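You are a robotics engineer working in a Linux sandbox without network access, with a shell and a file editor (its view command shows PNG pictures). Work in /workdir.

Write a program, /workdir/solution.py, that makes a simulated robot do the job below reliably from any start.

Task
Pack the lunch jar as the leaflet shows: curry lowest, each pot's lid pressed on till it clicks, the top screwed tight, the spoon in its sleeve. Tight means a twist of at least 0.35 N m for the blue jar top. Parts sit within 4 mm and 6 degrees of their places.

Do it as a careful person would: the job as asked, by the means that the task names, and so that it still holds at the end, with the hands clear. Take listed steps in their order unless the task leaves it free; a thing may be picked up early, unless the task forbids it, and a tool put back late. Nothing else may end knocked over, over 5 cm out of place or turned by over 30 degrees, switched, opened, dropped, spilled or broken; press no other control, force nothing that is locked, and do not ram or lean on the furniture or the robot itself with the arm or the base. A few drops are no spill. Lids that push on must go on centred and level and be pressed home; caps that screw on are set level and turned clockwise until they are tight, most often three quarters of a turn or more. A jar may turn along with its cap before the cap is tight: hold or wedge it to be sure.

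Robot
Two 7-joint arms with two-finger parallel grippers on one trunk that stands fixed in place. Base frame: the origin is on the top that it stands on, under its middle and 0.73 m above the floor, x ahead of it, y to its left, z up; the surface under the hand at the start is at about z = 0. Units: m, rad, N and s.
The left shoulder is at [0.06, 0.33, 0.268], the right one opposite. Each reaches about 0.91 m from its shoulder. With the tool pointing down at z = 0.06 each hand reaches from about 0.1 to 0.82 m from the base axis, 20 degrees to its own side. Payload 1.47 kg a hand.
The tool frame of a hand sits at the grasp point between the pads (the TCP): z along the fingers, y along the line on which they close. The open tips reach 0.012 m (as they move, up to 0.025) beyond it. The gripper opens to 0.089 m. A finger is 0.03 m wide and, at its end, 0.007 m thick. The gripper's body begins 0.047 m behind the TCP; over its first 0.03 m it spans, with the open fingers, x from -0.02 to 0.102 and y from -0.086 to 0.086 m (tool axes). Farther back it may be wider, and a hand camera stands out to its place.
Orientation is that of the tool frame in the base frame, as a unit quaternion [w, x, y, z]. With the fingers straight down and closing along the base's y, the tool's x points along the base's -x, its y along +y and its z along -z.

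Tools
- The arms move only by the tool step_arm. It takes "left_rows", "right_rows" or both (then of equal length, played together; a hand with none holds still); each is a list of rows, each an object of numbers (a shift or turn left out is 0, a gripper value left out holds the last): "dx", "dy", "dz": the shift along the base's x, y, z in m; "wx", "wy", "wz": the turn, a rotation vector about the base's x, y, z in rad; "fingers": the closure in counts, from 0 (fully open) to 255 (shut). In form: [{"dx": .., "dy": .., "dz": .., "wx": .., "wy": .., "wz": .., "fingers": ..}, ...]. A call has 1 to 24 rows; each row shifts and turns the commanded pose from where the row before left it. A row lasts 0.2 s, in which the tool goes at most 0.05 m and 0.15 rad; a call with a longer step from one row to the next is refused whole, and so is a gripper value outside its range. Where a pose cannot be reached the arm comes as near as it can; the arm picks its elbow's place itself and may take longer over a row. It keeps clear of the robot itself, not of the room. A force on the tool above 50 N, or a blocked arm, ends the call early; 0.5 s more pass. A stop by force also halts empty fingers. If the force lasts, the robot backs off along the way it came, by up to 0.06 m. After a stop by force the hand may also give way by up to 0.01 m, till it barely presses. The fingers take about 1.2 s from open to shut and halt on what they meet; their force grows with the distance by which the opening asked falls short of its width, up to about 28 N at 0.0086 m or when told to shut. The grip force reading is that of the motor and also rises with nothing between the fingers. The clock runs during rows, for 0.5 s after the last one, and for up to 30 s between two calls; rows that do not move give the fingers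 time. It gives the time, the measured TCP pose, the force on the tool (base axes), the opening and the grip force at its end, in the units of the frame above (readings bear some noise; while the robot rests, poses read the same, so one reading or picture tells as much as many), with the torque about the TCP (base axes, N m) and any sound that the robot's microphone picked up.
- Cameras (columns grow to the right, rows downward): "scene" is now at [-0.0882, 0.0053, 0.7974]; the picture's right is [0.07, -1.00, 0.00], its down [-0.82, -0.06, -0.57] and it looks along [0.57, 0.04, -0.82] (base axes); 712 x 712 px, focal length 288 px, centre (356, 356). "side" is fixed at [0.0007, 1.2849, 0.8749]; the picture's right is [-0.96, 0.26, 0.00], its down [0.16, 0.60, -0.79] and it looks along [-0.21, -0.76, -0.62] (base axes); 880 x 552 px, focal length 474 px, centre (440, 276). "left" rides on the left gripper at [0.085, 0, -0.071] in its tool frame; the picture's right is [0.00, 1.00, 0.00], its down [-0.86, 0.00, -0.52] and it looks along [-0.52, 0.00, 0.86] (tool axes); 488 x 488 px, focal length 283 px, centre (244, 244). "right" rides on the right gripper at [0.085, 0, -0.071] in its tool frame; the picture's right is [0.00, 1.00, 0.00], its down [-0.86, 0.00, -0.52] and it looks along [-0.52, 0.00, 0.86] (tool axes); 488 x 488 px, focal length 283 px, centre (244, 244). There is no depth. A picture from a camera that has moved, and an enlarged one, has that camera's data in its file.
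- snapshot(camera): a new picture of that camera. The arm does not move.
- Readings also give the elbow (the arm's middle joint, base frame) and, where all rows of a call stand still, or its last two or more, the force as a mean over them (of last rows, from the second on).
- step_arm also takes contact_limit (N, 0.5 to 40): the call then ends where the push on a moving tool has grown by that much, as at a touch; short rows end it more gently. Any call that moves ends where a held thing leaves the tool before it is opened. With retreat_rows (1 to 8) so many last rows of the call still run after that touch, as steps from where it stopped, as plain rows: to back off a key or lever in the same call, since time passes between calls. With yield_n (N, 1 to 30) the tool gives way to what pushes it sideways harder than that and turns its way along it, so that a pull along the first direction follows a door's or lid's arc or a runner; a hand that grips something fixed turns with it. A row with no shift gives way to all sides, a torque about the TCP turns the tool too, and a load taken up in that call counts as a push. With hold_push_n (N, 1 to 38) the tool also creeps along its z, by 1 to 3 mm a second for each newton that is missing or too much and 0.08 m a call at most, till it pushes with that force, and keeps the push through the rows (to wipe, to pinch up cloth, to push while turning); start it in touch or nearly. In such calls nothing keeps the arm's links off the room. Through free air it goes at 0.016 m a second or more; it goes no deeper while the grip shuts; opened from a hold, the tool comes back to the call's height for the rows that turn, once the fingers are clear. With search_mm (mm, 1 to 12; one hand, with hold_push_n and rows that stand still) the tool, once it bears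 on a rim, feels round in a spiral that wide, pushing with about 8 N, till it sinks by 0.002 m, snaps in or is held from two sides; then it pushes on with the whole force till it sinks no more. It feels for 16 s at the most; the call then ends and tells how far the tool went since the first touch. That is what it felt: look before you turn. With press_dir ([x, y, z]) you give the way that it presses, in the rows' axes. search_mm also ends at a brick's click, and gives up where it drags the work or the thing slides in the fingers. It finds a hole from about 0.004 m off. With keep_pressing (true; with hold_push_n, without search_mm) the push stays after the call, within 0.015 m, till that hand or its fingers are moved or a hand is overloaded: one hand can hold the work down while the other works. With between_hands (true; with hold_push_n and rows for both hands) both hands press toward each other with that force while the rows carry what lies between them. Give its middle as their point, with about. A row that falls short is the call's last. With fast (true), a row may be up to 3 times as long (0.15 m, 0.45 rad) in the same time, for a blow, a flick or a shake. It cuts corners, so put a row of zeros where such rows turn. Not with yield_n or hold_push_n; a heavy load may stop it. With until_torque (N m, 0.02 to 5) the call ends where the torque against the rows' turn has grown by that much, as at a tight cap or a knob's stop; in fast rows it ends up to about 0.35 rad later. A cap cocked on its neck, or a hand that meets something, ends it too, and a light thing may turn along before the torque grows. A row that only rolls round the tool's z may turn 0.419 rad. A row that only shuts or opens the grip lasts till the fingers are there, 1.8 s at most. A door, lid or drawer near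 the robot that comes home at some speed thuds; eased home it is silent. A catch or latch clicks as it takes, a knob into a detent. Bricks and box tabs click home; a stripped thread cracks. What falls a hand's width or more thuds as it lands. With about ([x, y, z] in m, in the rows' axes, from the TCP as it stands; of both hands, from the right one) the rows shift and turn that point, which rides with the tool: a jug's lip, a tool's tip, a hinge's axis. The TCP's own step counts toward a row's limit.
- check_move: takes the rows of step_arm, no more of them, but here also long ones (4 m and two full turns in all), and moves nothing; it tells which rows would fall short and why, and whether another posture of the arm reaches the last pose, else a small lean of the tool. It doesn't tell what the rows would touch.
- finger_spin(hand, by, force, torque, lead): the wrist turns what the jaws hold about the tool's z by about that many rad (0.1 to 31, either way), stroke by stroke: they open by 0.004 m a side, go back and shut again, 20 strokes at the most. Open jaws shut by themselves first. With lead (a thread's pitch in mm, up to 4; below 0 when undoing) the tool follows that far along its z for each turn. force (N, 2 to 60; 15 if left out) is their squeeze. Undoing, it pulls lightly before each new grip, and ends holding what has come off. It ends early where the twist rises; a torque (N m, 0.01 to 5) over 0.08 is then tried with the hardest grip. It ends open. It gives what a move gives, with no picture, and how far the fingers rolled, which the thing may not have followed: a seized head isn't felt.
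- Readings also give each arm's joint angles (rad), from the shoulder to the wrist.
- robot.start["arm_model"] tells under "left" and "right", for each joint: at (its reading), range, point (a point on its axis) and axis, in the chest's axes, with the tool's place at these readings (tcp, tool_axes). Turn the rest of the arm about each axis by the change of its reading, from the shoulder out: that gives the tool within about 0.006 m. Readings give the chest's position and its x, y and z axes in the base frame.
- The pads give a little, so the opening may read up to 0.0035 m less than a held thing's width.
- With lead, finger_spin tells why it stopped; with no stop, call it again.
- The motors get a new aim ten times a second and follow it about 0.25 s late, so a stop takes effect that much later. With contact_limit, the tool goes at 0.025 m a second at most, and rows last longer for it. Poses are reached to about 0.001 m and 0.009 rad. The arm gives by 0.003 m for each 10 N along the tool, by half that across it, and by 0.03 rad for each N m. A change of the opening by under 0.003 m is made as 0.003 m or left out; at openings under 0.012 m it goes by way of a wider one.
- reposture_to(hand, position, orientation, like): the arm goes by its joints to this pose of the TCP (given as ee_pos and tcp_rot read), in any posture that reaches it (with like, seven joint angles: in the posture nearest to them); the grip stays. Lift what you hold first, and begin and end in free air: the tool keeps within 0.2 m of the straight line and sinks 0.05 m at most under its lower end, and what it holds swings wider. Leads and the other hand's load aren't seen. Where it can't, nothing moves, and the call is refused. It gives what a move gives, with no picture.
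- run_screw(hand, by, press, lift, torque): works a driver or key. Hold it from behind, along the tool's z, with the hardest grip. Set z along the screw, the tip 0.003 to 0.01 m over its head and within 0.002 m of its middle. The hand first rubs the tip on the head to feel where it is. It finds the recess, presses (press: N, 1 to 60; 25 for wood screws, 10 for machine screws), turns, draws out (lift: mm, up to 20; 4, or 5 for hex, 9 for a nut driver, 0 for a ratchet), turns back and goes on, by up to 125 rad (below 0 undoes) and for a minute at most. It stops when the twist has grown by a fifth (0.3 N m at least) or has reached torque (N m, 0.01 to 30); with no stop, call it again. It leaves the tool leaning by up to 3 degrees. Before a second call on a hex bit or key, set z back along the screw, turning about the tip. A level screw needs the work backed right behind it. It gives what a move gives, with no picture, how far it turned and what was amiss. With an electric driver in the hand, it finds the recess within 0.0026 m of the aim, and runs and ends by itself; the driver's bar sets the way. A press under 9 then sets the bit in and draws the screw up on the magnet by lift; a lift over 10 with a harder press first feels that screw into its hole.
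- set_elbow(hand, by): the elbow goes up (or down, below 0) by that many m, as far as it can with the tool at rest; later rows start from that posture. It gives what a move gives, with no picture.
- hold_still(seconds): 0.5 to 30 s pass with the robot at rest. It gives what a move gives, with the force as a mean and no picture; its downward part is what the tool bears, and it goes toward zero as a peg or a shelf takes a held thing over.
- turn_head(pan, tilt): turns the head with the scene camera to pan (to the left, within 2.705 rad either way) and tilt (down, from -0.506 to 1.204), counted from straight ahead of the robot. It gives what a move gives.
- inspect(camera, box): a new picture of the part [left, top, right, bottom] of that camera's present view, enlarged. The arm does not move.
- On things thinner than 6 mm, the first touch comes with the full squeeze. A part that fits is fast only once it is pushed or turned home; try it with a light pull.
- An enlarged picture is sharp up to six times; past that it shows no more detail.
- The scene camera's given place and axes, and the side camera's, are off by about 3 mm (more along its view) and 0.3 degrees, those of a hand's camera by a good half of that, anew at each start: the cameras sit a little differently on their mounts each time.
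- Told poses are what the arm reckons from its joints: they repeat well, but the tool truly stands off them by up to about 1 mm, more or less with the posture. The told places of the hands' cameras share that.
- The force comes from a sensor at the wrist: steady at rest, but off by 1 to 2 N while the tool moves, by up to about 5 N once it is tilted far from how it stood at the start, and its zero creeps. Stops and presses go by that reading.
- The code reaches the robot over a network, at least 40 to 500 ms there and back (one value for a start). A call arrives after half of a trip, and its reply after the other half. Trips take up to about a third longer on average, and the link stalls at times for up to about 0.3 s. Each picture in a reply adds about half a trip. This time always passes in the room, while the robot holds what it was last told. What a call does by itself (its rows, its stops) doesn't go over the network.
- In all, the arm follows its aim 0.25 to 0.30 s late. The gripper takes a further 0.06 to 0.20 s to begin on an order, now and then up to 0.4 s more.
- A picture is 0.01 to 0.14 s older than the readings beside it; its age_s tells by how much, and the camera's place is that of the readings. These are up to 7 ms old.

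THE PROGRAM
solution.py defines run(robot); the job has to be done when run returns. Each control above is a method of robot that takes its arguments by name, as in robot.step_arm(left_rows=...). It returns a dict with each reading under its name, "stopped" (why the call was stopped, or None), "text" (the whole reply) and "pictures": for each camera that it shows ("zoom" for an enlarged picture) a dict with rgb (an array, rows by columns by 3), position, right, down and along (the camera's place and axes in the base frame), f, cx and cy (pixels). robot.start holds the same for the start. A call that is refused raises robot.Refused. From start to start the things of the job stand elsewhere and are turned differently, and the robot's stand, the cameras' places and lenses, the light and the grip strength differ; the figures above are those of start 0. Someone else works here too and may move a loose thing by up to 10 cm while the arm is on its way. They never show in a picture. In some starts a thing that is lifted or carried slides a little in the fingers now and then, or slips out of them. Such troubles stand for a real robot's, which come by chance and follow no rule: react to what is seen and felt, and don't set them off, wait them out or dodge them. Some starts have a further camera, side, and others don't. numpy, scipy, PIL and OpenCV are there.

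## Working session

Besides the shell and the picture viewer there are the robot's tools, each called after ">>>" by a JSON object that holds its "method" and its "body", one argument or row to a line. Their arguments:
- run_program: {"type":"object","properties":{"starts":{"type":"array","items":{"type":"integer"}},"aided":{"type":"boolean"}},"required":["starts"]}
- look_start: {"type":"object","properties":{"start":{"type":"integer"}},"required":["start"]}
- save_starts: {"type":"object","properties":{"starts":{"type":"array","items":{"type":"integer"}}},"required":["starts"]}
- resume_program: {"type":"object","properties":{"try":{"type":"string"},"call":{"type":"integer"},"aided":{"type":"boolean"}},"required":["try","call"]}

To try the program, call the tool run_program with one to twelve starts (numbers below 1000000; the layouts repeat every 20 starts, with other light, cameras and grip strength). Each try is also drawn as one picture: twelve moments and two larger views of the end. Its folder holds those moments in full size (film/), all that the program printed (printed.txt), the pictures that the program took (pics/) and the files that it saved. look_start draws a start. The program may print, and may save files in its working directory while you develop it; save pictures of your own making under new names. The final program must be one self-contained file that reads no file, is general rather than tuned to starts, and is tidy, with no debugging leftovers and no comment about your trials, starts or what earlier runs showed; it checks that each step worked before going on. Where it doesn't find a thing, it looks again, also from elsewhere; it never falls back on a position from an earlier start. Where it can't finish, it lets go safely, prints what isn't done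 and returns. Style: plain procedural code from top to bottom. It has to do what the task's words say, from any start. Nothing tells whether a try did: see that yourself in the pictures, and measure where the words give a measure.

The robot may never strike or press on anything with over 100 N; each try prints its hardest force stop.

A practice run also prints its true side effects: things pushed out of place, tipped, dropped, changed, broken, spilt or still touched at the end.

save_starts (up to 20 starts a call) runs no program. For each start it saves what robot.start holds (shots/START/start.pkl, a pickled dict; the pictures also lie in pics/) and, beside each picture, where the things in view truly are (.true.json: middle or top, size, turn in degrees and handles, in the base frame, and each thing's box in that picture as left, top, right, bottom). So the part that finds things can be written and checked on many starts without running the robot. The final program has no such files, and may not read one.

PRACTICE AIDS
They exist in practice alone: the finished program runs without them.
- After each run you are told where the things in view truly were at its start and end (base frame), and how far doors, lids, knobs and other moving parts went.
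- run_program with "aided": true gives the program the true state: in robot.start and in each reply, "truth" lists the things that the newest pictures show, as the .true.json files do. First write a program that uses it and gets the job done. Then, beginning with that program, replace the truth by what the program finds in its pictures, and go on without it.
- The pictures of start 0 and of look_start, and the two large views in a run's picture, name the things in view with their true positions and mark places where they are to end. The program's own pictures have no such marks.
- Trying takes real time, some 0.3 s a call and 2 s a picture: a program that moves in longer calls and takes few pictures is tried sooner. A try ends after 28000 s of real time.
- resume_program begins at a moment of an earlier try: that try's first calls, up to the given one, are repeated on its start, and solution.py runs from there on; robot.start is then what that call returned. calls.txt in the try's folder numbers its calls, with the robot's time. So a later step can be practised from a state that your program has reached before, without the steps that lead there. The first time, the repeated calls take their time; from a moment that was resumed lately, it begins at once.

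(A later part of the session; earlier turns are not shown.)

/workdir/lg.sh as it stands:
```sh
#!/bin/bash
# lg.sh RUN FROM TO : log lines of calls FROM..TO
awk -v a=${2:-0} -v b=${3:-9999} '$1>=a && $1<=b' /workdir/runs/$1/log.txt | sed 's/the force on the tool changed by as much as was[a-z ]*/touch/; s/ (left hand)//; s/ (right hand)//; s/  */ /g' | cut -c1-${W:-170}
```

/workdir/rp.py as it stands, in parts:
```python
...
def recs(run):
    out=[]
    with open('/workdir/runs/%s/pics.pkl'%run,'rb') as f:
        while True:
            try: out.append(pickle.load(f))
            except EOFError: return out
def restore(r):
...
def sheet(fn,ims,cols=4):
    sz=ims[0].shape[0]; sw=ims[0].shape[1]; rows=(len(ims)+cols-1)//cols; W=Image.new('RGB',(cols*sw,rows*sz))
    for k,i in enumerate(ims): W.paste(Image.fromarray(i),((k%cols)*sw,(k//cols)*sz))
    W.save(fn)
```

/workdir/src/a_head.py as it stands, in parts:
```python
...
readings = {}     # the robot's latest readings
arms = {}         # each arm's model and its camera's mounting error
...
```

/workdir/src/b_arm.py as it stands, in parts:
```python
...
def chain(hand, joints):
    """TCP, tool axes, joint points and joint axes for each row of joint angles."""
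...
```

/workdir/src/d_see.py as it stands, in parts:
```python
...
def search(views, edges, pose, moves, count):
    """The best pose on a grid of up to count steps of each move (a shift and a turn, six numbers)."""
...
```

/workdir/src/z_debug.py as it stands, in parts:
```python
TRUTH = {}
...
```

```bash
cd /workdir && W=175 ./lg.sh 039_start155 139 175 | grep -v found; python - <<'EOF'
import rp
from rp import *
R=recs('039_start155')
r=[r for r in R if r['n']==144][0]; restore(r)
print(arms['right']['range'].round(2).tolist())
print(readings['right_joint angles'], readings['right_ee_pos'], readings['right_elbow'])
import collections
J=collections.defaultdict(list)
import re
for f in sorted(glob.glob('runs/03[489]*/log.txt')+glob.glob('runs/029*/log.txt')):
    L=open(f).read().split('\n')
    for k,l in enumerate(L):
        m=re.search(r'plan (.*) (left|right) ([\d.]+) \[([^\]]*)\] tilt (\d+)',l)
        if m and float(m.group(3))>3.5:
            j=np.array(m.group(4).split(),float); p=chain(m.group(2),j[None])[0][0]
            nxt=[x for x in L[k+1:k+8] if 'REFUSED' in x or 'TROUBLE' in x]
            print(f.split('/')[1][9:],m.group(1)[3:],m.group(2),m.group(3),j,'t',m.group(5),p[:2].round(3),len(nxt),nxt[-1].split(None,2)[2][:40] if nxt else '')
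EOF
```

```text
139 272s plan to lift the red lid right 5.8 [-0.92 -1.04 1.2 3.11 1.18 1.05 0.95] tilt 0
142 279s measure red lid [ 0.2533 -0.3621 0.011 ] yaw 74.2 tilt 1.2 score 1.16 moved [ 0.9 0.3 -1. ] | err [ 0.3 -0.2 -1. ] true yaw -106 tilt 0
144 283s measure red lid [ 0.253 -0.3622 0.0114] yaw 74.3 tilt 0.8 score 1.08 moved [-0.3 -0.2 0.4] | err [ 0. -0.3 -0.6] true yaw -106 tilt 0
145 287s TROUBLE the fingers met something at the red lid
151 295s plan to lift the red lid left 6.7 [ 1.16 1.24 0.4 0.66 -0.39 1.28 2.73] tilt 0
154 300s plan to lift the red lid right 7.3 [-0.31 -0.52 0.2 3.11 0.19 0.64 1.54] tilt 5
157 306s measure red lid [ 0.2535 -0.3619 0.0107] yaw 74.6 tilt 1.4 score 1.14 moved [ 0.8 0.4 -1.3] | err [ 0.5 -0.1 -1.3] true yaw -106 tilt 0
159 310s measure red lid [ 0.2536 -0.3621 0.0117] yaw 74.4 tilt 0.6 score 1.06 moved [ 0.2 -0.2 1. ] | err [ 0.6 -0.2 -0.3] true yaw -106 tilt 0
164 319s weight 0.12
165 319s load red lid 0.88 [ 0.8 -1.3 31.2] tilt [0.7 5. ] w 0.0143 | err [ 0.9 -0.5 -0.4] true yaw -105 tilt 0
165 319s plan to place the red lid right 0.5 [ 0.54 -0.28 0. 2.88 0.06 0.63 2.06] tilt 5
168 326s load red lid 0.81 [ 0.9 -1.4 31.2] tilt [0.8 4.9] w 0.0143 | err [ 0.6 0.5 -0.6] true yaw -90 tilt 1
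168 326s measure red pot [ 0.2891 -0.1886 0.012 ] yaw 0.0 tilt 0.0 score 0.78 moved [2.1 0.3 0. ] | err [1.1 0.4 0. ] true yaw -88 tilt 0
171 334s load red lid 0.80 [ 0.9 -1.2 30.9] tilt [0.8 4.7] w 0.0143 | err [0.4 0.1 0. ] true yaw -90 tilt 1
171 334s measure red pot [ 0.2892 -0.1891 0.012 ] yaw 0.0 tilt 0.0 score 0.53 moved [ 0.1 -0.5 0. ] | err [ 1.2 -0.1 0. ] true yaw -88 tilt 0
172 338s step_arm ['stopped in row 11: touch'] [0.2903, -0.1868, 0.0674] [-0.6, -0.1, -0.5] 0.0143
172 338s lid short 0.0085
173 356s felt : [-0.0026, 0.0005, -0.0001]
[[-3.05, 3.05], [-2.02, 2.06], [-3.05, 3.05], [-0.05, 3.16], [-3.05, 3.05], [-1.66, 3.11], [-3.05, 3.05]]
[-0.421, -0.859, 0.415, 3.154, 0.415, 0.848, 1.419] [0.253, -0.3619, 0.0753] [-0.1049, -0.233, 0.4961]
101 lift the red lid right 3.7 [-0.48 -0.55  0.6   3.12  0.58  0.57  2.6 ] t 0 [ 0.271 -0.351] 0 
104 lift the red lid left 4.5 [ 1.11  0.69  0.2   1.63 -0.17  0.84 -1.1 ] t 0 [ 0.237 -0.249] 0 
109 lift the yellow lid left 7.0 [ 0.33 -1.59 -1.4   3.11 -1.33  1.65  2.49] t 5 [0.203 0.411] 0 
110 lift the red lid left 13.3 [ 1.17  0.69  0.2   1.71 -0.44  0.56  2.68] t 15 [ 0.216 -0.293] 0 
110 lift the spoon right 6.3 [ 0.65 -0.23  0.    2.61 -0.    0.76  2.21] t 0 [ 0.341 -0.116] 1 TROUBLE the spoon is not in its stand
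111 lift the red lid left 5.1 [ 0.98  0.57  0.4   1.89 -0.55  0.73  2.11] t 9 [ 0.208 -0.214] 0 
113 lift the yellow lid right 4.9 [ 1.18  0.78  0.2   1.48 -0.18  0.9  -0.11] t 0 [0.21  0.284] 0 
115 lift the yellow lid right 3.7 [ 0.85  0.56  0.6   1.98 -0.91  0.82  0.64] t 18 [0.2   0.191] 1 TROUBLE the right hand was stopped: righ
115 lift the yellow lid right 4.0 [ 0.85  0.56  0.6   1.98 -0.91  0.82 -2.5 ] t 18 [0.2   0.191] 1 TROUBLE the right hand was stopped: righ
115 lift the yellow lid right 4.4 [ 0.82  0.53  0.6   2.05 -0.98  0.73 -2.44] t 19 [0.2   0.186] 0 
115 lift the red lid left 4.5 [ 1.16  1.22  0.4   0.71 -0.39  1.26 -0.43] t 0 [ 0.246 -0.362] 0 
106 lift the red lid right 4.0 [-0.48 -0.27  0.4   2.95  0.24  0.45  2.71] t 0 [ 0.327 -0.37 ] 0 
117 lift the red lid right 10.2 [-0.03 -0.9   1.    3.12  0.85  1.05  0.91] t 10 [ 0.189 -0.241] 0 
141 lift the red lid right 3.9 [-0.6  -0.65  0.8   3.12  0.78  0.66  2.48] t 0 [ 0.267 -0.35 ] 0 
142 lift the yellow lid right 4.0 [ 1.17  0.8   0.2   1.45 -0.26  0.91  1.33] t 4 [0.23  0.286] 1 TROUBLE the yellow lid is not where it w
142 lift the red lid left 11.4 [ 0.97  0.58  0.4   1.87 -0.45  0.72  0.26] t 5 [ 0.205 -0.22 ] 0 
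144 lift the red lid left 4.3 [ 1.11  0.7   0.2   1.62 -0.17  0.84  2.06] t 0 [ 0.237 -0.251] 0 
146 lift the red lid right 4.2 [-0.46 -0.28  0.4   2.96  0.25  0.45  2.72] t 0 [ 0.325 -0.365] 0 
149 lift the yellow lid left 8.2 [ 0.33 -1.59 -1.4   3.11 -1.33  1.65  2.5 ] t 5 [0.203 0.411] 0 
150 lift the red lid left 22.4 [ 1.16  0.77  0.2   1.49 -0.11  0.83 -0.73] t 5 [ 0.215 -0.298] 0 
151 lift the red lid left 6.8 [ 0.95  0.56  0.4   1.91 -0.43  0.7   2.02] t 5 [ 0.208 -0.209] 0 
152 lift the yellow lid right 8.4 [ 1.2   0.94  0.2   1.16 -0.13  1.13  0.55] t 5 [0.214 0.311] 0 
153 lift the yellow lid right 4.1 [ 1.16  0.77  0.2   1.5  -0.18  0.89 -0.13] t 0 [0.22  0.278] 0 
153 lift the red lid right 12.1 [ 0.73 -0.17  0.    2.84 -0.54  0.69 -0.72] t 21 [ 0.288 -0.194] 0 
154 lift the yellow lid right 5.5 [ 1.19  0.88  0.2   1.31 -0.19  0.98  2.56] t 0 [0.219 0.307] 1 TROUBLE the yellow lid is not where it w
154 lift the red lid right 8.4 [-0.32 -1.16  1.2   3.12  1.04  1.28 -0.87] t 10 [ 0.198 -0.274] 0 
155 lift the yellow lid right 8.3 [ 0.65  0.58  0.8   2.09 -1.21  0.78  0.86] t 23 [0.195 0.185] 0 
155 lift the red lid left 4.6 [ 1.16  1.24  0.4   0.67 -0.39  1.28 -0.42] t 0 [ 0.253 -0.362] 4 TROUBLE reposture_to was refused: it fou
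155 lift the red lid right 5.8 [-0.92 -1.04  1.2   3.11  1.18  1.05  0.95] t 0 [ 0.252 -0.363] 1 TROUBLE the fingers met something at the
155 lift the red lid left 6.7 [ 1.16  1.24  0.4   0.66 -0.39  1.28  2.73] t 0 [ 0.255 -0.364] 4 TROUBLE reposture_to was refused: it fou
155 lift the red lid right 7.3 [-0.31 -0.52  0.2   3.11  0.19  0.64  1.54] t 5 [ 0.256 -0.363] 0 
157 lift the green lid left 4.8 [ 0.05 -0.03  0.    2.72  0.    0.45  0.14] t 0 [0.399 0.313] 1 TROUBLE the green lid is not where it wa
157 lift the red lid right 10.1 [-0.02 -0.9   1.    3.12  0.85  1.06  0.93] t 10 [ 0.186 -0.24 ] 0 
158 press the red lid left 4.1 [ 1.12  0.53  0.2   1.86 -0.36  0.75 -0.08] t 8 [ 0.234 -0.211] 0 
```

```bash
cd /workdir && W=165 ./lg.sh 039_start158 143 215 | grep -v "found \(top\|jar\)" | cut -c1-150; grep -h " weight " runs/03[489]*/log.txt runs/029*/log.txt | awk '{print $4}' | sort -n | awk '{a[NR]=$1} END {for (i=1;i<=NR;i+=10) printf "%s ", a[i]; print a[NR]}'; grep -h " weight " runs/03[489]*/log.txt runs/029*/log.txt | awk '$4>0.75 && $4<1.75 {printf "%s ", $4}'
```

```text
143 286s load red lid 0.70 [-0.1 0.6 28.3] tilt [ 0.4 -0.1] w 0.014 | err [-0.4 0.7 -0.2] true yaw -90 tilt 0
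143 286s plan to place the red lid left 1.6 [ 1.25 0.49 0. 1.9 0. 0.74 -0.32] tilt 0
145 292s reposture_to ['heard: thud', 'stopped: the held thing left the tool; the commanded pose is now the'] [0.2359, -0.1865, 0.1781] [1.8, 1.3, 0.0
145 292s TROUBLE the red lid slipped from the fingers
151 299s found red lid [ 0.2389 -0.2148 0.028 ] yaw 87.8 tilt 2.3 score 1.05 | err [ 2.6 -1.6 -10. ] true yaw -92 tilt 0
151 299s plan to press the red lid left 2.1 [ 1.25 0.56 0. 1.79 0. 0.79 -0.36] tilt 0
154 306s measure red lid [ 0.238 -0.2105 0.03 ] yaw 86.4 tilt 8.4 score 0.62 moved [-0.9 4.3 2. ] | err [ 0.9 2.5 -8.1] true yaw -92 tilt 0
154 306s plan to press the red lid left 4.1 [ 1.12 0.53 0.2 1.86 -0.36 0.75 -0.08] tilt 8
157 309s measure red lid [ 0.2351 -0.2117 0.0371] yaw -91.3 tilt 1.1 score 1.11 moved [-2.9 -1.2 7.1] | err [-1. 1.2 -0.9] true yaw -92 tilt 0
157 309s plan to press the red lid right 2.6 [ 0.19 -0.73 0.6 3.11 0.58 0.75 1.82] tilt 0
162 321s measure red lid [ 0.2356 -0.2113 0.037 ] yaw -91.4 tilt 1.3 score 1.01 moved [ 0.6 0.4 -0.1] | err [-0.3 1.6 -1. ] true yaw -92 tilt 0
162 321s plan to lift the red lid right 2.0 [ 0.19 -0.73 0.6 3.1 0.58 0.77 1.82] tilt 0
165 324s measure red lid [ 0.2356 -0.2112 0.0368] yaw -91.4 tilt 1.4 score 1.01 moved [ 0. 0.1 -0.2] | err [-0.4 1.6 -1.2] true yaw -92 tilt 0
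167 328s measure red lid [ 0.2359 -0.2111 0.0377] yaw -91.1 tilt 1.8 score 0.89 moved [0.3 0.1 0.8] | err [-0. 1.7 -0.3] true yaw -92 tilt 0
172 337s weight 0.32
173 337s load red lid 0.66 [ 0.1 0.4 28.8] tilt [ 1. -0.2] w 0.014 | err [-0.2 1.6 0. ] true yaw -91 tilt 0
173 337s TROUBLE the red lid did not click
177 342s found red pot [ 0.2333 -0.1936 0.012 ] yaw 0.0 tilt 0.0 score 0.78 | err [-1.7 1.4 0. ] true yaw -90 tilt 0
177 342s plan to place the red lid right 1.9 [ 0.41 -0.57 0.4 3.09 0.34 0.63 2.03] tilt 1
179 345s load red lid 0.65 [-0. 0.1 28.9] tilt [ 0.9 -0.2] w 0.014 | err [-0.2 1.4 -0. ] true yaw -90 tilt 1
179 345s measure red pot [ 0.2348 -0.1942 0.012 ] yaw 0.0 tilt 0.0 score 0.83 moved [ 1.5 -0.6 0. ] | err [-0.2 0.8 0. ] true yaw -90 tilt 0
182 352s load red lid 0.66 [-0.1 0.1 29.3] tilt [1.1 0. ] w 0.014 | err [ 0.5 1.1 -0.5] true yaw -90 tilt 1
182 352s measure red pot [ 0.2354 -0.1941 0.012 ] yaw 0.0 tilt 0.0 score 0.52 moved [0.7 0.2 0. ] | err [0.4 0.9 0. ] true yaw -90 tilt 0
183 357s step_arm ['stopped in row 13: touch'] [0.2361, -0.1934, 0.0642] [0.0, 0.0, 0.5] 0.014
183 357s lid short 0.0069
184 362s step_arm ['stopped in row 4: it sank and bears again, or is held from two side'] [0.2352, -0.1931, 0.0584] [-0.1, -0.6, 1.3] 0.014
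184 362s felt : [-0.0013, 0.0001, -0.0056]
187 366s plan to press the red lid left 3.4 [ 1.25 0.5 0. 1.88 -0. 0.76 -0.32] tilt 0
192 375s measure red lid [ 0.2343 -0.1937 0.0286] yaw 89.8 tilt 0.9 score 1.12 moved [-1.1 0.4 0.6] | err [-0.7 0.1 -0.4] true yaw -90 tilt 0
194 378s measure red lid [ 0.2343 -0.1939 0.0292] yaw -90.0 tilt 0.3 score 0.95 moved [ 0. -0.1 0.6] | err [-0.7 0.1 0.2] true yaw -90 tilt 0
195 383s step_arm ['stopped in row 12: touch'] [0.2347, -0.1943, 0.0565] [0.9, 1.5, 0.6] 0.028
196 386s step_arm ['heard: snap'] [0.2359, -0.1965, 0.0548] [0.7, 2.6, 19.9] 0.0292
197 387s plan to lift the red pot left 1.5 [ 1.25 0.49 0. 1.89 0. 0.76 -0.32] tilt 0
201 391s measure red lid [ 0.2349 -0.1953 0.0276] yaw 89.7 tilt 0.9 score 1.14 moved [ 0.7 -1.4 -1.7] | err [-0.1 0.6 -0.4] true yaw -90 tilt 0
203 395s measure red lid [ 0.2347 -0.1956 0.028 ] yaw 89.8 tilt 0.6 score 0.98 moved [-0.3 -0.4 0.4] | err [-0.3 0.3 -0. ] true yaw -90 tilt 0
208 404s weight 1.95
209 404s load red lid 0.74 [-0.1 0.7 30.2] tilt [ 0.7 -0.1] w 0.014 | err [-0.6 1. 0.5] true yaw -90 tilt 0
209 404s plan to place the red lid left 0.1 [ 1.07 -0.03 0. 2.32 0.01 0.84 -0.51] tilt 1
212 410s load red lid 0.83 [ 0.3 0.5 30.4] tilt [ 0.3 -0.3] w 0.014 | err [-0.6 0.3 0.3] true yaw -90 tilt 1
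212 410s measure jar [ 0.2645 -0.0497 0.012 ] yaw 0.0 tilt 0.0 score 0.89 moved [-0.6 -0.4 0. ] | err [-0.5 0.3 0. ] true yaw -90 tilt 0
215 416s load red lid 0.77 [-0.3 0.8 30.3] tilt [0.8 0.2] w 0.014 | err [-0.8 0.6 -0.4] true yaw -90 tilt 1
215 416s measure jar [ 0.2642 -0.0492 0.012 ] yaw 0.0 tilt 0.0 score 0.67 moved [-0.2 0.5 0. ] | err [-0.8 0.8 0. ] true yaw -90 tilt 0
0.04 0.31 0.35 0.4 0.43 0.47 0.51 0.55 0.6 0.63 0.69 0.91 1.87 1.99 2.07 2.7 2.84 2.97 3.05 3.18 3.26 3.41 3.74
0.82 1.71 0.91 0.91 0.76 1.65 1.12 0.91 0.76 1.65 
```

```bash
cd /workdir
grep -h DROPPED runs/039*/log.txt; cat > t4.py <<'EOF'
import rp
from rp import *
rp.dbg=lambda *a:None
ims=[]
for s in (153,154,156,157,158):
    R=recs('039_start%d'%s)[-5:]
    for r in (R[0],R[1],R[2]):
        v=restore(r); t=TRUTH.get('lunch spoon'); 
        print(s,r['n'],r['camera'],t and {k:t[k] for k in t if k in('centre','yaw','tilt','size')})
        im=np.asarray(r['pic']['rgb'])[...,:3]
        if r['camera']=='scene': im=im[200:520,380:700]
        ims.append(cv2.resize(im,(300,300),interpolation=cv2.INTER_AREA))
ims=[ims[3*c+r] for r in range(3) for c in range(5)]
sheet('tmp1.png',ims,5)
EOF
python t4.py
```

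```text
272 452s DROPPED 0 [ 0.3642 -0.2649  0.1818]
270 523s DROPPED 0 [ 0.3651 -0.2155  0.2093]
269 434s DROPPED 0.1 [ 0.3575 -0.2449  0.1698]
278 565s DROPPED 0 [ 0.4224 -0.3058  0.1821]
258 472s DROPPED 0 [ 0.4157 -0.2141  0.2039]
329 540s DROPPED 0.3 [ 0.3329 -0.161   0.1917]
294 584s DROPPED 0.3 [ 0.3341 -0.2533  0.2176]
153 275 scene {'centre': [0.349, -0.232, 0.096], 'size': [0.007, 0.034, 0.128], 'yaw': -90.0, 'tilt': 23}
153 278 left {'centre': [0.349, -0.232, 0.096], 'size': [0.007, 0.034, 0.128], 'yaw': -90.0, 'tilt': 23}
153 282 right {'centre': [0.349, -0.232, 0.096], 'size': [0.007, 0.034, 0.128], 'yaw': -90.0, 'tilt': 23}
154 275 scene {'centre': [0.34, -0.181, 0.015], 'size': [0.007, 0.034, 0.128], 'yaw': -73.0, 'tilt': 89}
154 278 right {'centre': [0.34, -0.181, 0.015], 'size': [0.007, 0.034, 0.128], 'yaw': -73.0, 'tilt': 89}
154 281 right {'centre': [0.34, -0.181, 0.015], 'size': [0.007, 0.034, 0.128], 'yaw': -73.0, 'tilt': 89}
156 263 scene {'centre': [0.422, -0.12, 0.015], 'size': [0.007, 0.034, 0.128], 'yaw': -95.0, 'tilt': 89}
156 266 left {'centre': [0.422, -0.12, 0.015], 'size': [0.007, 0.034, 0.128], 'yaw': -95.0, 'tilt': 89}
156 270 right {'centre': [0.422, -0.12, 0.015], 'size': [0.007, 0.034, 0.128], 'yaw': -95.0, 'tilt': 89}
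157 335 scene {'centre': [0.301, -0.112, 0.015], 'size': [0.007, 0.034, 0.128], 'yaw': -56.0, 'tilt': 89}
157 338 right {'centre': [0.301, -0.112, 0.015], 'size': [0.007, 0.034, 0.128], 'yaw': -56.0, 'tilt': 89}
157 341 right {'centre': [0.301, -0.112, 0.015], 'size': [0.007, 0.034, 0.128], 'yaw': -56.0, 'tilt': 89}
158 299 scene {'centre': [0.339, -0.322, 0.015], 'size': [0.007, 0.034, 0.128], 'yaw': -88.0, 'tilt': 89}
158 302 right {'centre': [0.339, -0.322, 0.015], 'size': [0.007, 0.034, 0.128], 'yaw': -88.0, 'tilt': 89}
158 305 right {'centre': [0.339, -0.322, 0.015], 'size': [0.007, 0.034, 0.128], 'yaw': -88.0, 'tilt': 89}
```

View /workdir/tmp1.png

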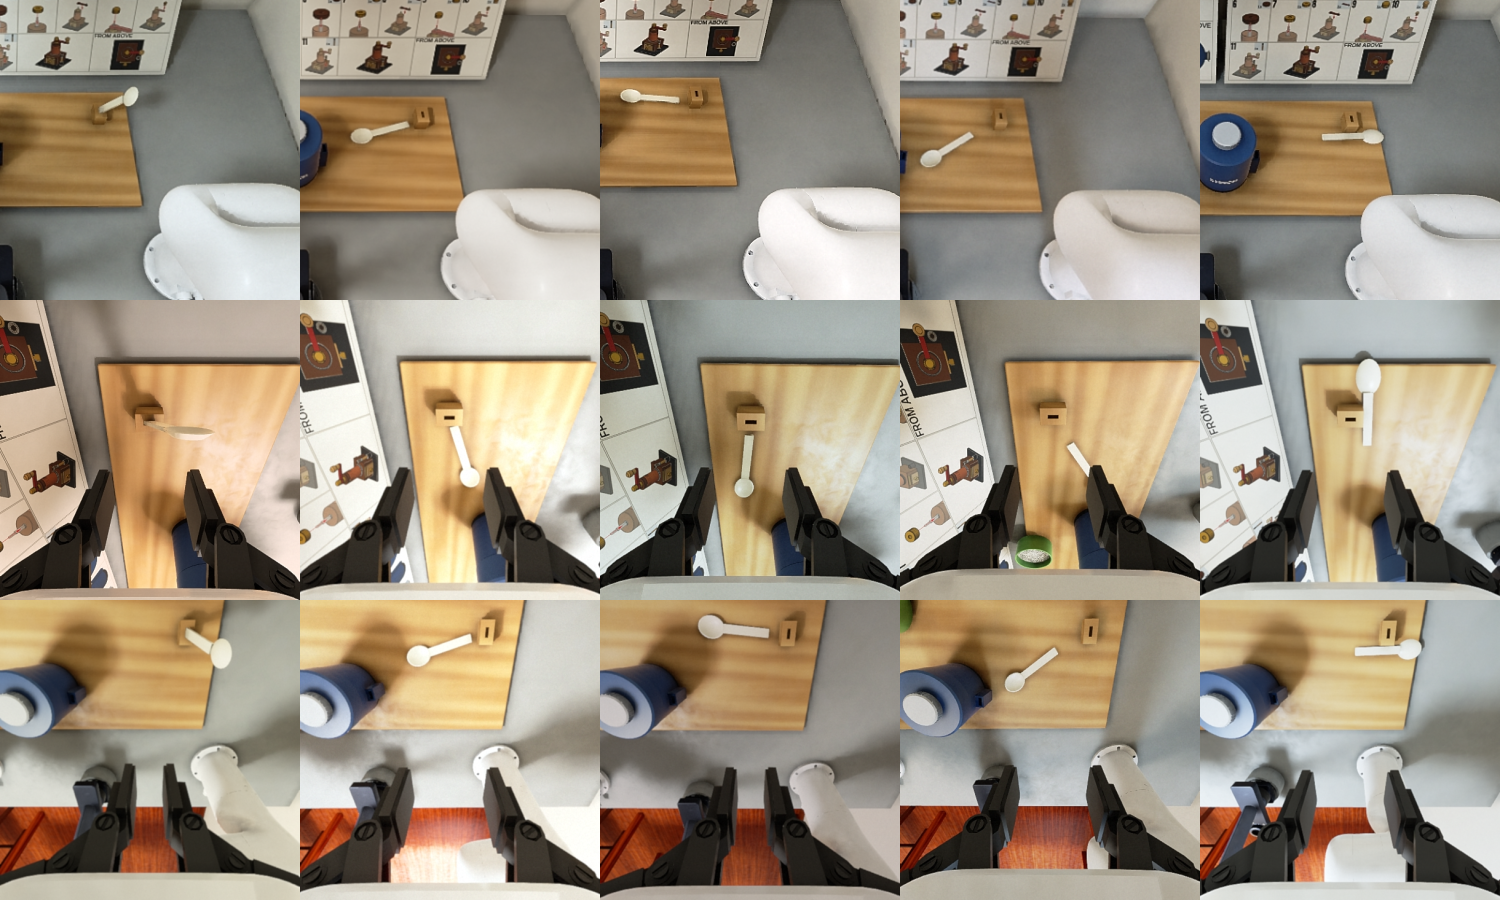

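```bash
cd /workdir && ls && cat build.sh && wc -l src/* && cat src/a_head.py src/b_arm.py
```

```text
build.sh
data.py
dev.py
ed.py
jarviews.pkl
lg.sh
lib0.py
mont.py
p1.py
p2.py
p3.py
pb1.py
pics
probe.py
rp.py
runs
shots
show.py
slides.py
solution.py
src
src_v1
start0
stats.py
t1.py
t10.py
t11.py
t12.py
t13.py
t14.py
t15.py
t16.py
t17.py
t18.py
t19.py
t2.py
t20.py
t21.py
t22.py
t23.py
t24.py
t25.py
t26.py
t3.py
t4.py
t5.py
t6.py
t7.py
t8.py
t9.py
t_plan.py
t_plan2.py
tail_drop.py
tmp1.png
vt.py
#!/bin/bash
# build.sh [final]
cd /workdir
if [ "$1" = final ]; then cat src/[a-g]_*.py | grep -v '#D$' > solution.py; else cat src/[a-g]_*.py src/z_debug.py > solution.py; fi
python -c "import solution" && wc -l solution.py
   68 src/a_head.py
  260 src/b_arm.py
  137 src/c_move.py
  218 src/d_see.py
  212 src/e_look.py
  402 src/f_act.py
   56 src/g_run.py
   53 src/run_collect.py
   35 src/z_debug.py
 1441 total
"""Pack the lunch jar as its leaflet shows.

Each lid is taken by its bar, set into its pot and pressed till it clicks; the
pot is then carried into the jar by that bar (curry, rice, relish).  The top is
screwed on against the wrist's torque reading and the spoon goes in the sleeve.
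Things are found with the head camera and measured with the hand cameras.
"""
import cv2
import numpy as np
from scipy.spatial.transform import Rotation

ORDER = ("yellow", "green", "red")   # curry, rice, relish
ROUND_THINGS = ("top", "jar", "green lid", "red lid", "yellow lid", "green pot", "red pot", "yellow pot")

# Sizes of the parts, in metres.
BOARD_TOP, BOARD_SIZE = 0.012, (0.26, 0.66)
LID_R, RECESS_R, BAR_WIDTH = 0.045, 0.0383, 0.014
LID_HEIGHT, FLANGE, RECESS_DEPTH = 0.014, 0.004, 0.011
POT_R, POT_INNER_R = 0.045, 0.0418
POT_HEIGHT = {"yellow": 0.040, "green": 0.036, "red": 0.026}
JAR_R, NECK_R, MOUTH_R = 0.052, 0.049, 0.047
JAR_HEIGHT, JAR_SHOULDER, JAR_FLOOR = 0.104, 0.091, 0.008
TOP_R, TOP_SHOULDER, TOP_DISC, TOP_HEIGHT = 0.053, 0.033, 0.036, 0.053
KNOB_R, KNOB_SHOULDER = 0.024, 0.0505
TOP_START, TOP_SEAT, THREAD_PITCH = 0.100, 0.0925, 0.004   # the top's foot over the jar's: set on, and tight
SLEEVE_HEIGHT, SLEEVE_FOOT, SLEEVE_FLOOR = 0.065, 0.008, 0.012
SLEEVE_R, SLEEVE_WIDTH = 0.066, 0.022
SLOT_R, SLOT_WIDTH, SLOT_DEPTH = 0.060, 0.015, 0.005
SPOON_LENGTH, HANDLE_WIDTH, HANDLE_THICKNESS = 0.128, 0.014, 0.003
BOWL_WIDTH, BOWL_LENGTH, BOWL_DEPTH, BOWL_RIM = 0.034, 0.046, 0.007, 0.0025
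STAND_SIZE, STAND_ON_BOARD = np.array([0.023, 0.036, 0.029]), np.array([0.065, -0.265, BOARD_TOP])
TIGHTENING = 0.55   # N m, well over the 0.35 that counts as tight
TROUBLES = 10       # so many are put up with before the job is given up

# How colour changes across an edge, as a step in the logarithms of red, green and blue.
BRIGHT, ANY = np.array([0.58, 0.58, 0.58]), np.zeros(3)
HUE = {"yellow": np.array([0.5, 0.7, -0.5]), "green": np.array([-0.4, 0.85, 0.0]), "red": np.array([0.7, -0.5, -0.4]),
       "blue": np.array([-0.7, 0.0, 0.7]), "wood": np.array([0.7, 0.0, -0.7]), "pale": np.array([-0.3, 0.1, 0.95])}
COLOUR_RANGE = {   # hue in degrees with its spread, and the least saturation
    "yellow": (47, 14, 0.12), "green": (105, 42, 0.2), "red": (0, 16, 0.3), "blue": (222, 30, 0.25)}
TABLE = ((0.08, -0.56), (0.62, 0.62))   # the part of the table that is searched

# The robot.
HANDS = ("left", "right")
SIDE = {"left": 1.0, "right": -1.0}
FULL_OPENING, LID_OPENING, KNOB_OPENING, VIEW_OPENING = 0.0888, 0.028, 0.066, 0.05
TIP_REACH = 0.024        # how far the half-shut fingertips stand out from the TCP
SPOON_GRIP = 0.118       # how far the TCP is from the spoon's tip when the pads hold its bowl
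DEEPEST_IN_JAR = 0.033   # how far the TCP can go under the jar's rim before the fingers' links meet it
FINGER = [(0.015, 0.0, TIP_REACH), (0.015, 0.008, TIP_REACH), (0.018, 0.0, -0.012), (0.018, 0.018, -0.012),
          (0.02, 0.0, -0.047), (0.02, 0.055, -0.047)]   # half width, way out from the pad, z
ELBOW_ROOM = {"left": 0.34, "right": 0.14}   # the right arm has a wall beside it
PARKED = np.array([0.0, -0.8, 0.0, 1.3, 0.0, 1.7])   # joint angles, but for the wrist's roll
UP = np.array([0.0, 0.0, 1.0])
X, Y, Z, ROLL, PITCH, YAW = np.eye(6)
FLIP = np.diag([1.0, -1.0, -1.0])
YAWS = np.arange(12) * np.pi / 6

readings = {}     # the robot's latest readings
arms = {}         # each arm's model and its camera's mounting error
head_error = np.zeros(3)   # how far off the head camera sees things
world = {}        # where each thing was last seen: the middle of its foot, and its axes
held = {}         # what is in a hand, and how it sits in the tool's axes
resting_on = {}   # for each thing that has been put in its place, what it is in or on
fastened = set()  # the lids that have clicked, and the top once it is tight
lost = set(ROUND_THINGS)   # the things that have to be found anew
sounds = []       # what the microphone has picked up
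tried = []        # the plans made so far, so that a second try comes from another side


# ---------------------------------------------------------------- geometry

def turn(rotvec):
    return Rotation.from_rotvec(rotvec).as_matrix()


def rotvec_of(matrix):
    return Rotation.from_matrix(matrix).as_rotvec()


def heading(yaw):
    return np.array([np.cos(yaw), np.sin(yaw), 0.0])


def yaw_of(axes):
    return float(np.arctan2(axes[1, 0], axes[0, 0]))


def tilt_of(axes):
    """Angle between a frame's z and the vertical, up or down."""
    return float(np.arccos(min(1.0, abs(axes[2, 2]))))


def wrap(angle):
    return (angle + np.pi) % (2 * np.pi) - np.pi


def pointing_down(yaw):
    """Tool axes with the fingers down and the camera on the side given by yaw."""
    return turn(UP * yaw) @ FLIP


def at_height(point, z):
    return np.array([point[0], point[1], z])


def apart(a, b):
    return float(np.hypot(a[0] - b[0], a[1] - b[1]))


# ---------------------------------------------------------------- arm model and planning

def load_arms(start):
    chest = np.array(start["chest position"])
    for hand in HANDS:
        model = start["arm_model"][hand]
        axes = np.array(model["axis"])
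        arms[hand] = {"at": np.array(model["at"]), "range": np.array(model["range"]),
                      "point": np.array(model["point"]) + chest, "tcp": np.array(model["tcp"]) + chest,
                      "axis": axes / np.linalg.norm(axes, axis=1, keepdims=True),
                      "tool": np.array(model["tool_axes"]).T, "lens error": np.zeros(3), "calibrated": False}


def chain(hand, joints):
    """TCP, tool axes, joint points and joint axes for each row of joint angles."""
    arm = arms[hand]
    rot, shift = np.tile(np.eye(3), (len(joints), 1, 1)), np.zeros((len(joints), 3))
    points, axes = [], []
    for point, axis, angle in zip(arm["point"], arm["axis"], (joints - arm["at"]).T):
        points.append(rot @ point + shift)
        axes.append(rot @ axis)
        skew = np.cross(np.eye(3), axis)
        rot = rot @ (np.eye(3) + np.sin(angle)[:, None, None] * skew
                     + (1 - np.cos(angle))[:, None, None] * (skew @ skew))
        shift = points[-1] - rot @ point
    return rot @ arm["tcp"] + shift, rot @ arm["tool"], np.stack(points, 1), np.stack(axes, 1)


def converge(hand, joints, position, axes, steps, locked=None):
    """Least-motion inverse kinematics, the way the arm itself follows rows."""
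    for _ in range(steps):
        tcp, tool, points, joint_axes = chain(hand, joints)
        jacobian = np.concatenate([np.cross(joint_axes, tcp[:, None] - points), 0.3 * joint_axes], 2)
        if locked is not None:
            jacobian[:, locked] = 0
        error = np.hstack([position - tcp, 0.15 * np.cross(tool, axes, axis=-2).sum(-1)])
        gram = jacobian.transpose(0, 2, 1) @ jacobian + 1e-5 * np.eye(6)
        change = (jacobian @ np.linalg.solve(gram, error[..., None]))[..., 0]
        joints = joints + change / np.maximum(1, np.abs(change).max(1, keepdims=True) / 0.4)
    return joints, np.linalg.norm(error, axis=1) < 0.001


def postures(hand, position, axes):
    """Joint angles that give a pose, over the swing of the elbow."""
    arm = arms[hand]
    reach = position - arm["point"][0]
    joints = np.tile([0.0, -0.4, 0.0, 2.3, 0.0, 1.3, 0.0], (15, 1))
    joints[:, 2] = np.linspace(-1.4, 1.4, 15)
    for joint in (0, 6):
        tcp, tool, _, joint_axes = chain(hand, joints)
        now, wanted = (tcp - arm["point"][0], reach) if joint == 0 else (tool[:, :, 0], axes[:, 0])
        yaw = np.arctan2(wanted[1], wanted[0]) - np.arctan2(now[:, 1], now[:, 0])
        joints[:, joint] += wrap(yaw) * np.sign(joint_axes[:, joint, 2])
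    joints, reached = converge(hand, joints, position, axes, 25, locked=2)
    return wrap(joints[reached] - arm["range"].mean(1)) + arm["range"].mean(1)


def cylinders_of(name):
    """A thing as upright cylinders: the middle of each one's top, from the thing's foot, and its radius."""
    colour, _, kind = name.rpartition(" ")
    return {"lid": [(UP * LID_HEIGHT, LID_R)], "pot": [(UP * POT_HEIGHT.get(colour, 0), POT_R)],
            "top": [(UP * TOP_DISC, TOP_R), (UP * TOP_HEIGHT, KNOB_R)],
            "jar": [(UP * JAR_HEIGHT, JAR_R), (np.array([SLOT_R, 0, SLEEVE_HEIGHT]), SLEEVE_WIDTH / 2)],
            "spoon": [(UP * SPOON_LENGTH, BOWL_WIDTH / 2)], "stand": [(UP * STAND_SIZE[2], 0.021)], "board": []}[kind]


def base_of(name):
    """The thing at the bottom of the stack that a thing is part of."""
    return base_of(resting_on[name]) if name in resting_on else name


def shift_stack(name, shift):
    """Note that a thing has moved, and with it all of the stack that it is part of."""
    for other, thing in world.items():
        if base_of(other) == base_of(name):
            thing["position"] = thing["position"] + shift


def place_for(name):
    """What a round thing goes in or on, and the height of its foot over that one's foot when it is there."""
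    colour, _, kind = name.rpartition(" ")
    if kind == "lid":
        return colour + " pot", lid_seat(colour)
    if kind == "pot":
        return "jar", JAR_FLOOR + sum(POT_HEIGHT[each] + FLANGE for each in ORDER[:ORDER.index(colour)])
    return "jar", TOP_START


def note_seated(name):
    """Note that a round thing is in its place."""
    target, height = place_for(name)
    shift_stack(name, world[target]["position"] + UP * height - world[name]["position"])
    resting_on[name] = target


def is_held(name):
    return bool(held) and base_of(name) == base_of(held["name"])


def obstacles(target=None):
    """Upright cylinders (x, y, radius, top) for the head's post and the things, but for a target's stack."""
    found = [(0.0, 0.0, 0.06, 0.8), (0.05, 0.0, 0.045, 0.12)]
    for name, thing in world.items():
        if not is_held(name) and base_of(name) != base_of(target):
            for top, radius in cylinders_of(name):
                x, y, z = thing["position"] + thing["axes"] @ top
                found.append((x, y, radius, z))
    return np.array(found)


def stands_near(hand):
    """Upright cylinders for both arms' stands and for the inner side of the other arm's shoulder."""
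    x, y, _ = arms[hand]["point"][0]
    return np.array([(x, each, 0.078, 0.34) for each in (y, -y, SIDE[hand] * 0.028 - y)])


def away_from_stands(position):
    """The level direction that leads away from the nearer arm's stand."""
    stand = min((arms[hand]["point"][0] for hand in HANDS), key=lambda point: apart(point, position))
    return at_height(position - stand, 0.0) / apart(stand, position)


def hand_points(opening):
    """Points on the outside of a hand, in tool axes."""
    half = opening / 2
    corners = [(0.015, half + 0.008, TIP_REACH), (0.015, half + 0.016, -0.005),
               (0.018, half + 0.042, -0.035), (0.04, 0.06, -0.05), (0.045, 0.045, -0.16),
               (0.06, 0.025, -0.09), (0.045, 0.045, -0.26)]
    points = [(sx * x, sy * y, z) for x, y, z in corners for sx in (-1, 1) for sy in (-1, 1)]
    points += [(x, y, z) for x in (0.07, 0.102) for y in (-0.02, 0.02) for z in (-0.055, -0.095)]
    return np.array(points)


def lid_seat(colour):
    """The height of a closed lid's foot over its pot's foot."""
    return POT_HEIGHT[colour] + FLANGE - LID_HEIGHT


def outline(name):
    """Points round the top and the foot of a thing, with the pot under a lid, from the thing's foot."""
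    top, radius = cylinders_of(name)[0]
    rim = np.array([radius * heading(a) for a in np.linspace(0, 2 * np.pi, 16, endpoint=False)])
    foot = rim
    if name.endswith("lid"):
        foot = rim - UP * lid_seat(name.split()[0]) if name in resting_on else rim * POT_INNER_R / LID_R
    return np.vstack([rim + top, foot])


def load_points():
    """The outline of what is held, in tool axes."""
    return held["position"] + outline(held["name"]) @ held["axes"].T


def shape_of(hand, opening):
    """Points on the outside of a hand and of what it holds, in tool axes."""
    return np.vstack([hand_points(opening), load_points()]) if hand == held.get("hand") else hand_points(opening)


def clearance(points, cylinders):
    """Least distance from each set of points to the cylinders and to the leaflets behind the board."""
    radial = np.linalg.norm(points[..., None, :2] - cylinders[:, :2], axis=-1) - cylinders[:, 2]
    above = points[..., None, 2] - cylinders[:, 3]
    gap = np.where((radial > 0) & (above > 0), np.hypot(radial, above), np.maximum(radial, above)).min(-1)
    foot = world["board"]["back"] if "board" in world else np.inf
    slope = 0.87 * (foot - points[..., 0]) + 0.5 * points[..., 2]
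    return np.minimum(gap, np.maximum(slope, points[..., 2] - 0.28)).min(-1)


def posture_cost(hand, joints, shape, cylinders):
    """How awkward each posture is; infinite where it is out of range or too near to something."""
    arm = arms[hand]
    tcp, tool, points, _ = chain(hand, joints)
    margin = np.minimum(joints - arm["range"][:, 0], arm["range"][:, 1] - joints)
    links = np.concatenate([points[:, 2:5], points[:, 3:4] + (points[:, 4:5] - points[:, 3:4])
                            * np.array([0.25, 0.5, 0.75])[:, None]], 1)
    outboard = (SIDE[hand] * (links[..., 1] - arm["point"][0][1])).max(1) - ELBOW_ROOM[hand]
    to_head = np.linalg.norm(links[..., :2] - [-0.02, 0.0], axis=-1).min(1)
    outside = tcp[:, None] + shape @ tool.transpose(0, 2, 1)
    room, to_stands = clearance(outside, cylinders), clearance(outside, stands_near(hand))
    cost = (0.5 * joints[:, 2] ** 2 + 0.02 * joints[:, 6] ** 2 + 2 * np.maximum(0, 1 - margin / 0.3).sum(1)
            + 3 * np.maximum(0, 1 + outboard / 0.07) + 3 * np.maximum(0, 1 - (to_head - 0.1) / 0.08)
            + 4 * np.maximum(0, 1 - np.minimum(room, to_stands) / 0.03) + 3000 * np.maximum(0, 0.004 - to_stands)
            + 3 * np.maximum(0, 1 - joints[:, 3]))
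    allowed = ((margin.min(1) > 0.04) & (outboard < 0) & (to_head > 0.1) & (links[..., 2].min(1) > 0.13)
               & (joints[:, 3] > 0.55) & (room > 0.004) & (to_stands > -0.01))
    return np.where(allowed, cost, np.inf)


def choose(options, opening, target, purpose):
    """The best plan among tool poses given as (hand, position, axes, extra cost); the target may be touched."""
    cylinders, best = obstacles(target), {"cost": np.inf}
    for hand, position, axes, extra in sorted(options, key=lambda option: option[3]):
        if extra > best["cost"]:
            break
        joints = postures(hand, position, axes)
        if len(joints) == 0:
            continue
        across = max(0.0, -SIDE[hand] * position[1] - 0.05)
        repeats = sum(1.5 + 3 * (np.abs(each["axes"] - axes).max() < 0.06) for each in tried
                      if purpose and (each["purpose"], each["hand"]) == (purpose, hand)
                      and apart(each["position"], position) < 0.02)
        costs = posture_cost(hand, joints, shape_of(hand, opening), cylinders) + extra + 10 * across + repeats
        posture = joints[np.argmin(costs)]
        cost = costs.min() + 0.1 * np.abs(posture - readings[hand + "_joint angles"]).sum()
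        if cost < best["cost"]:
            best = {"purpose": purpose, "hand": hand, "position": position, "axes": axes, "joints": posture,
                    "cost": cost}
    if not np.isfinite(best["cost"]):
        raise RuntimeError(f"no hand has room {purpose or 'to look'}")
    dbg("plan", purpose, best["hand"], round(best["cost"], 1), best["joints"].round(2), "tilt %.0f" % np.degrees(tilt_of(best["axes"])))  #D
    tried.append(best)
    return best


def rolled(goal, roll):
    """An upright plan with the wrist's roll set to an angle."""
    joints = np.append(goal["joints"][:6], roll)
    return {**goal, "joints": joints, "axes": pointing_down(yaw_of(chain(goal["hand"], joints[None])[1][0]))}
```

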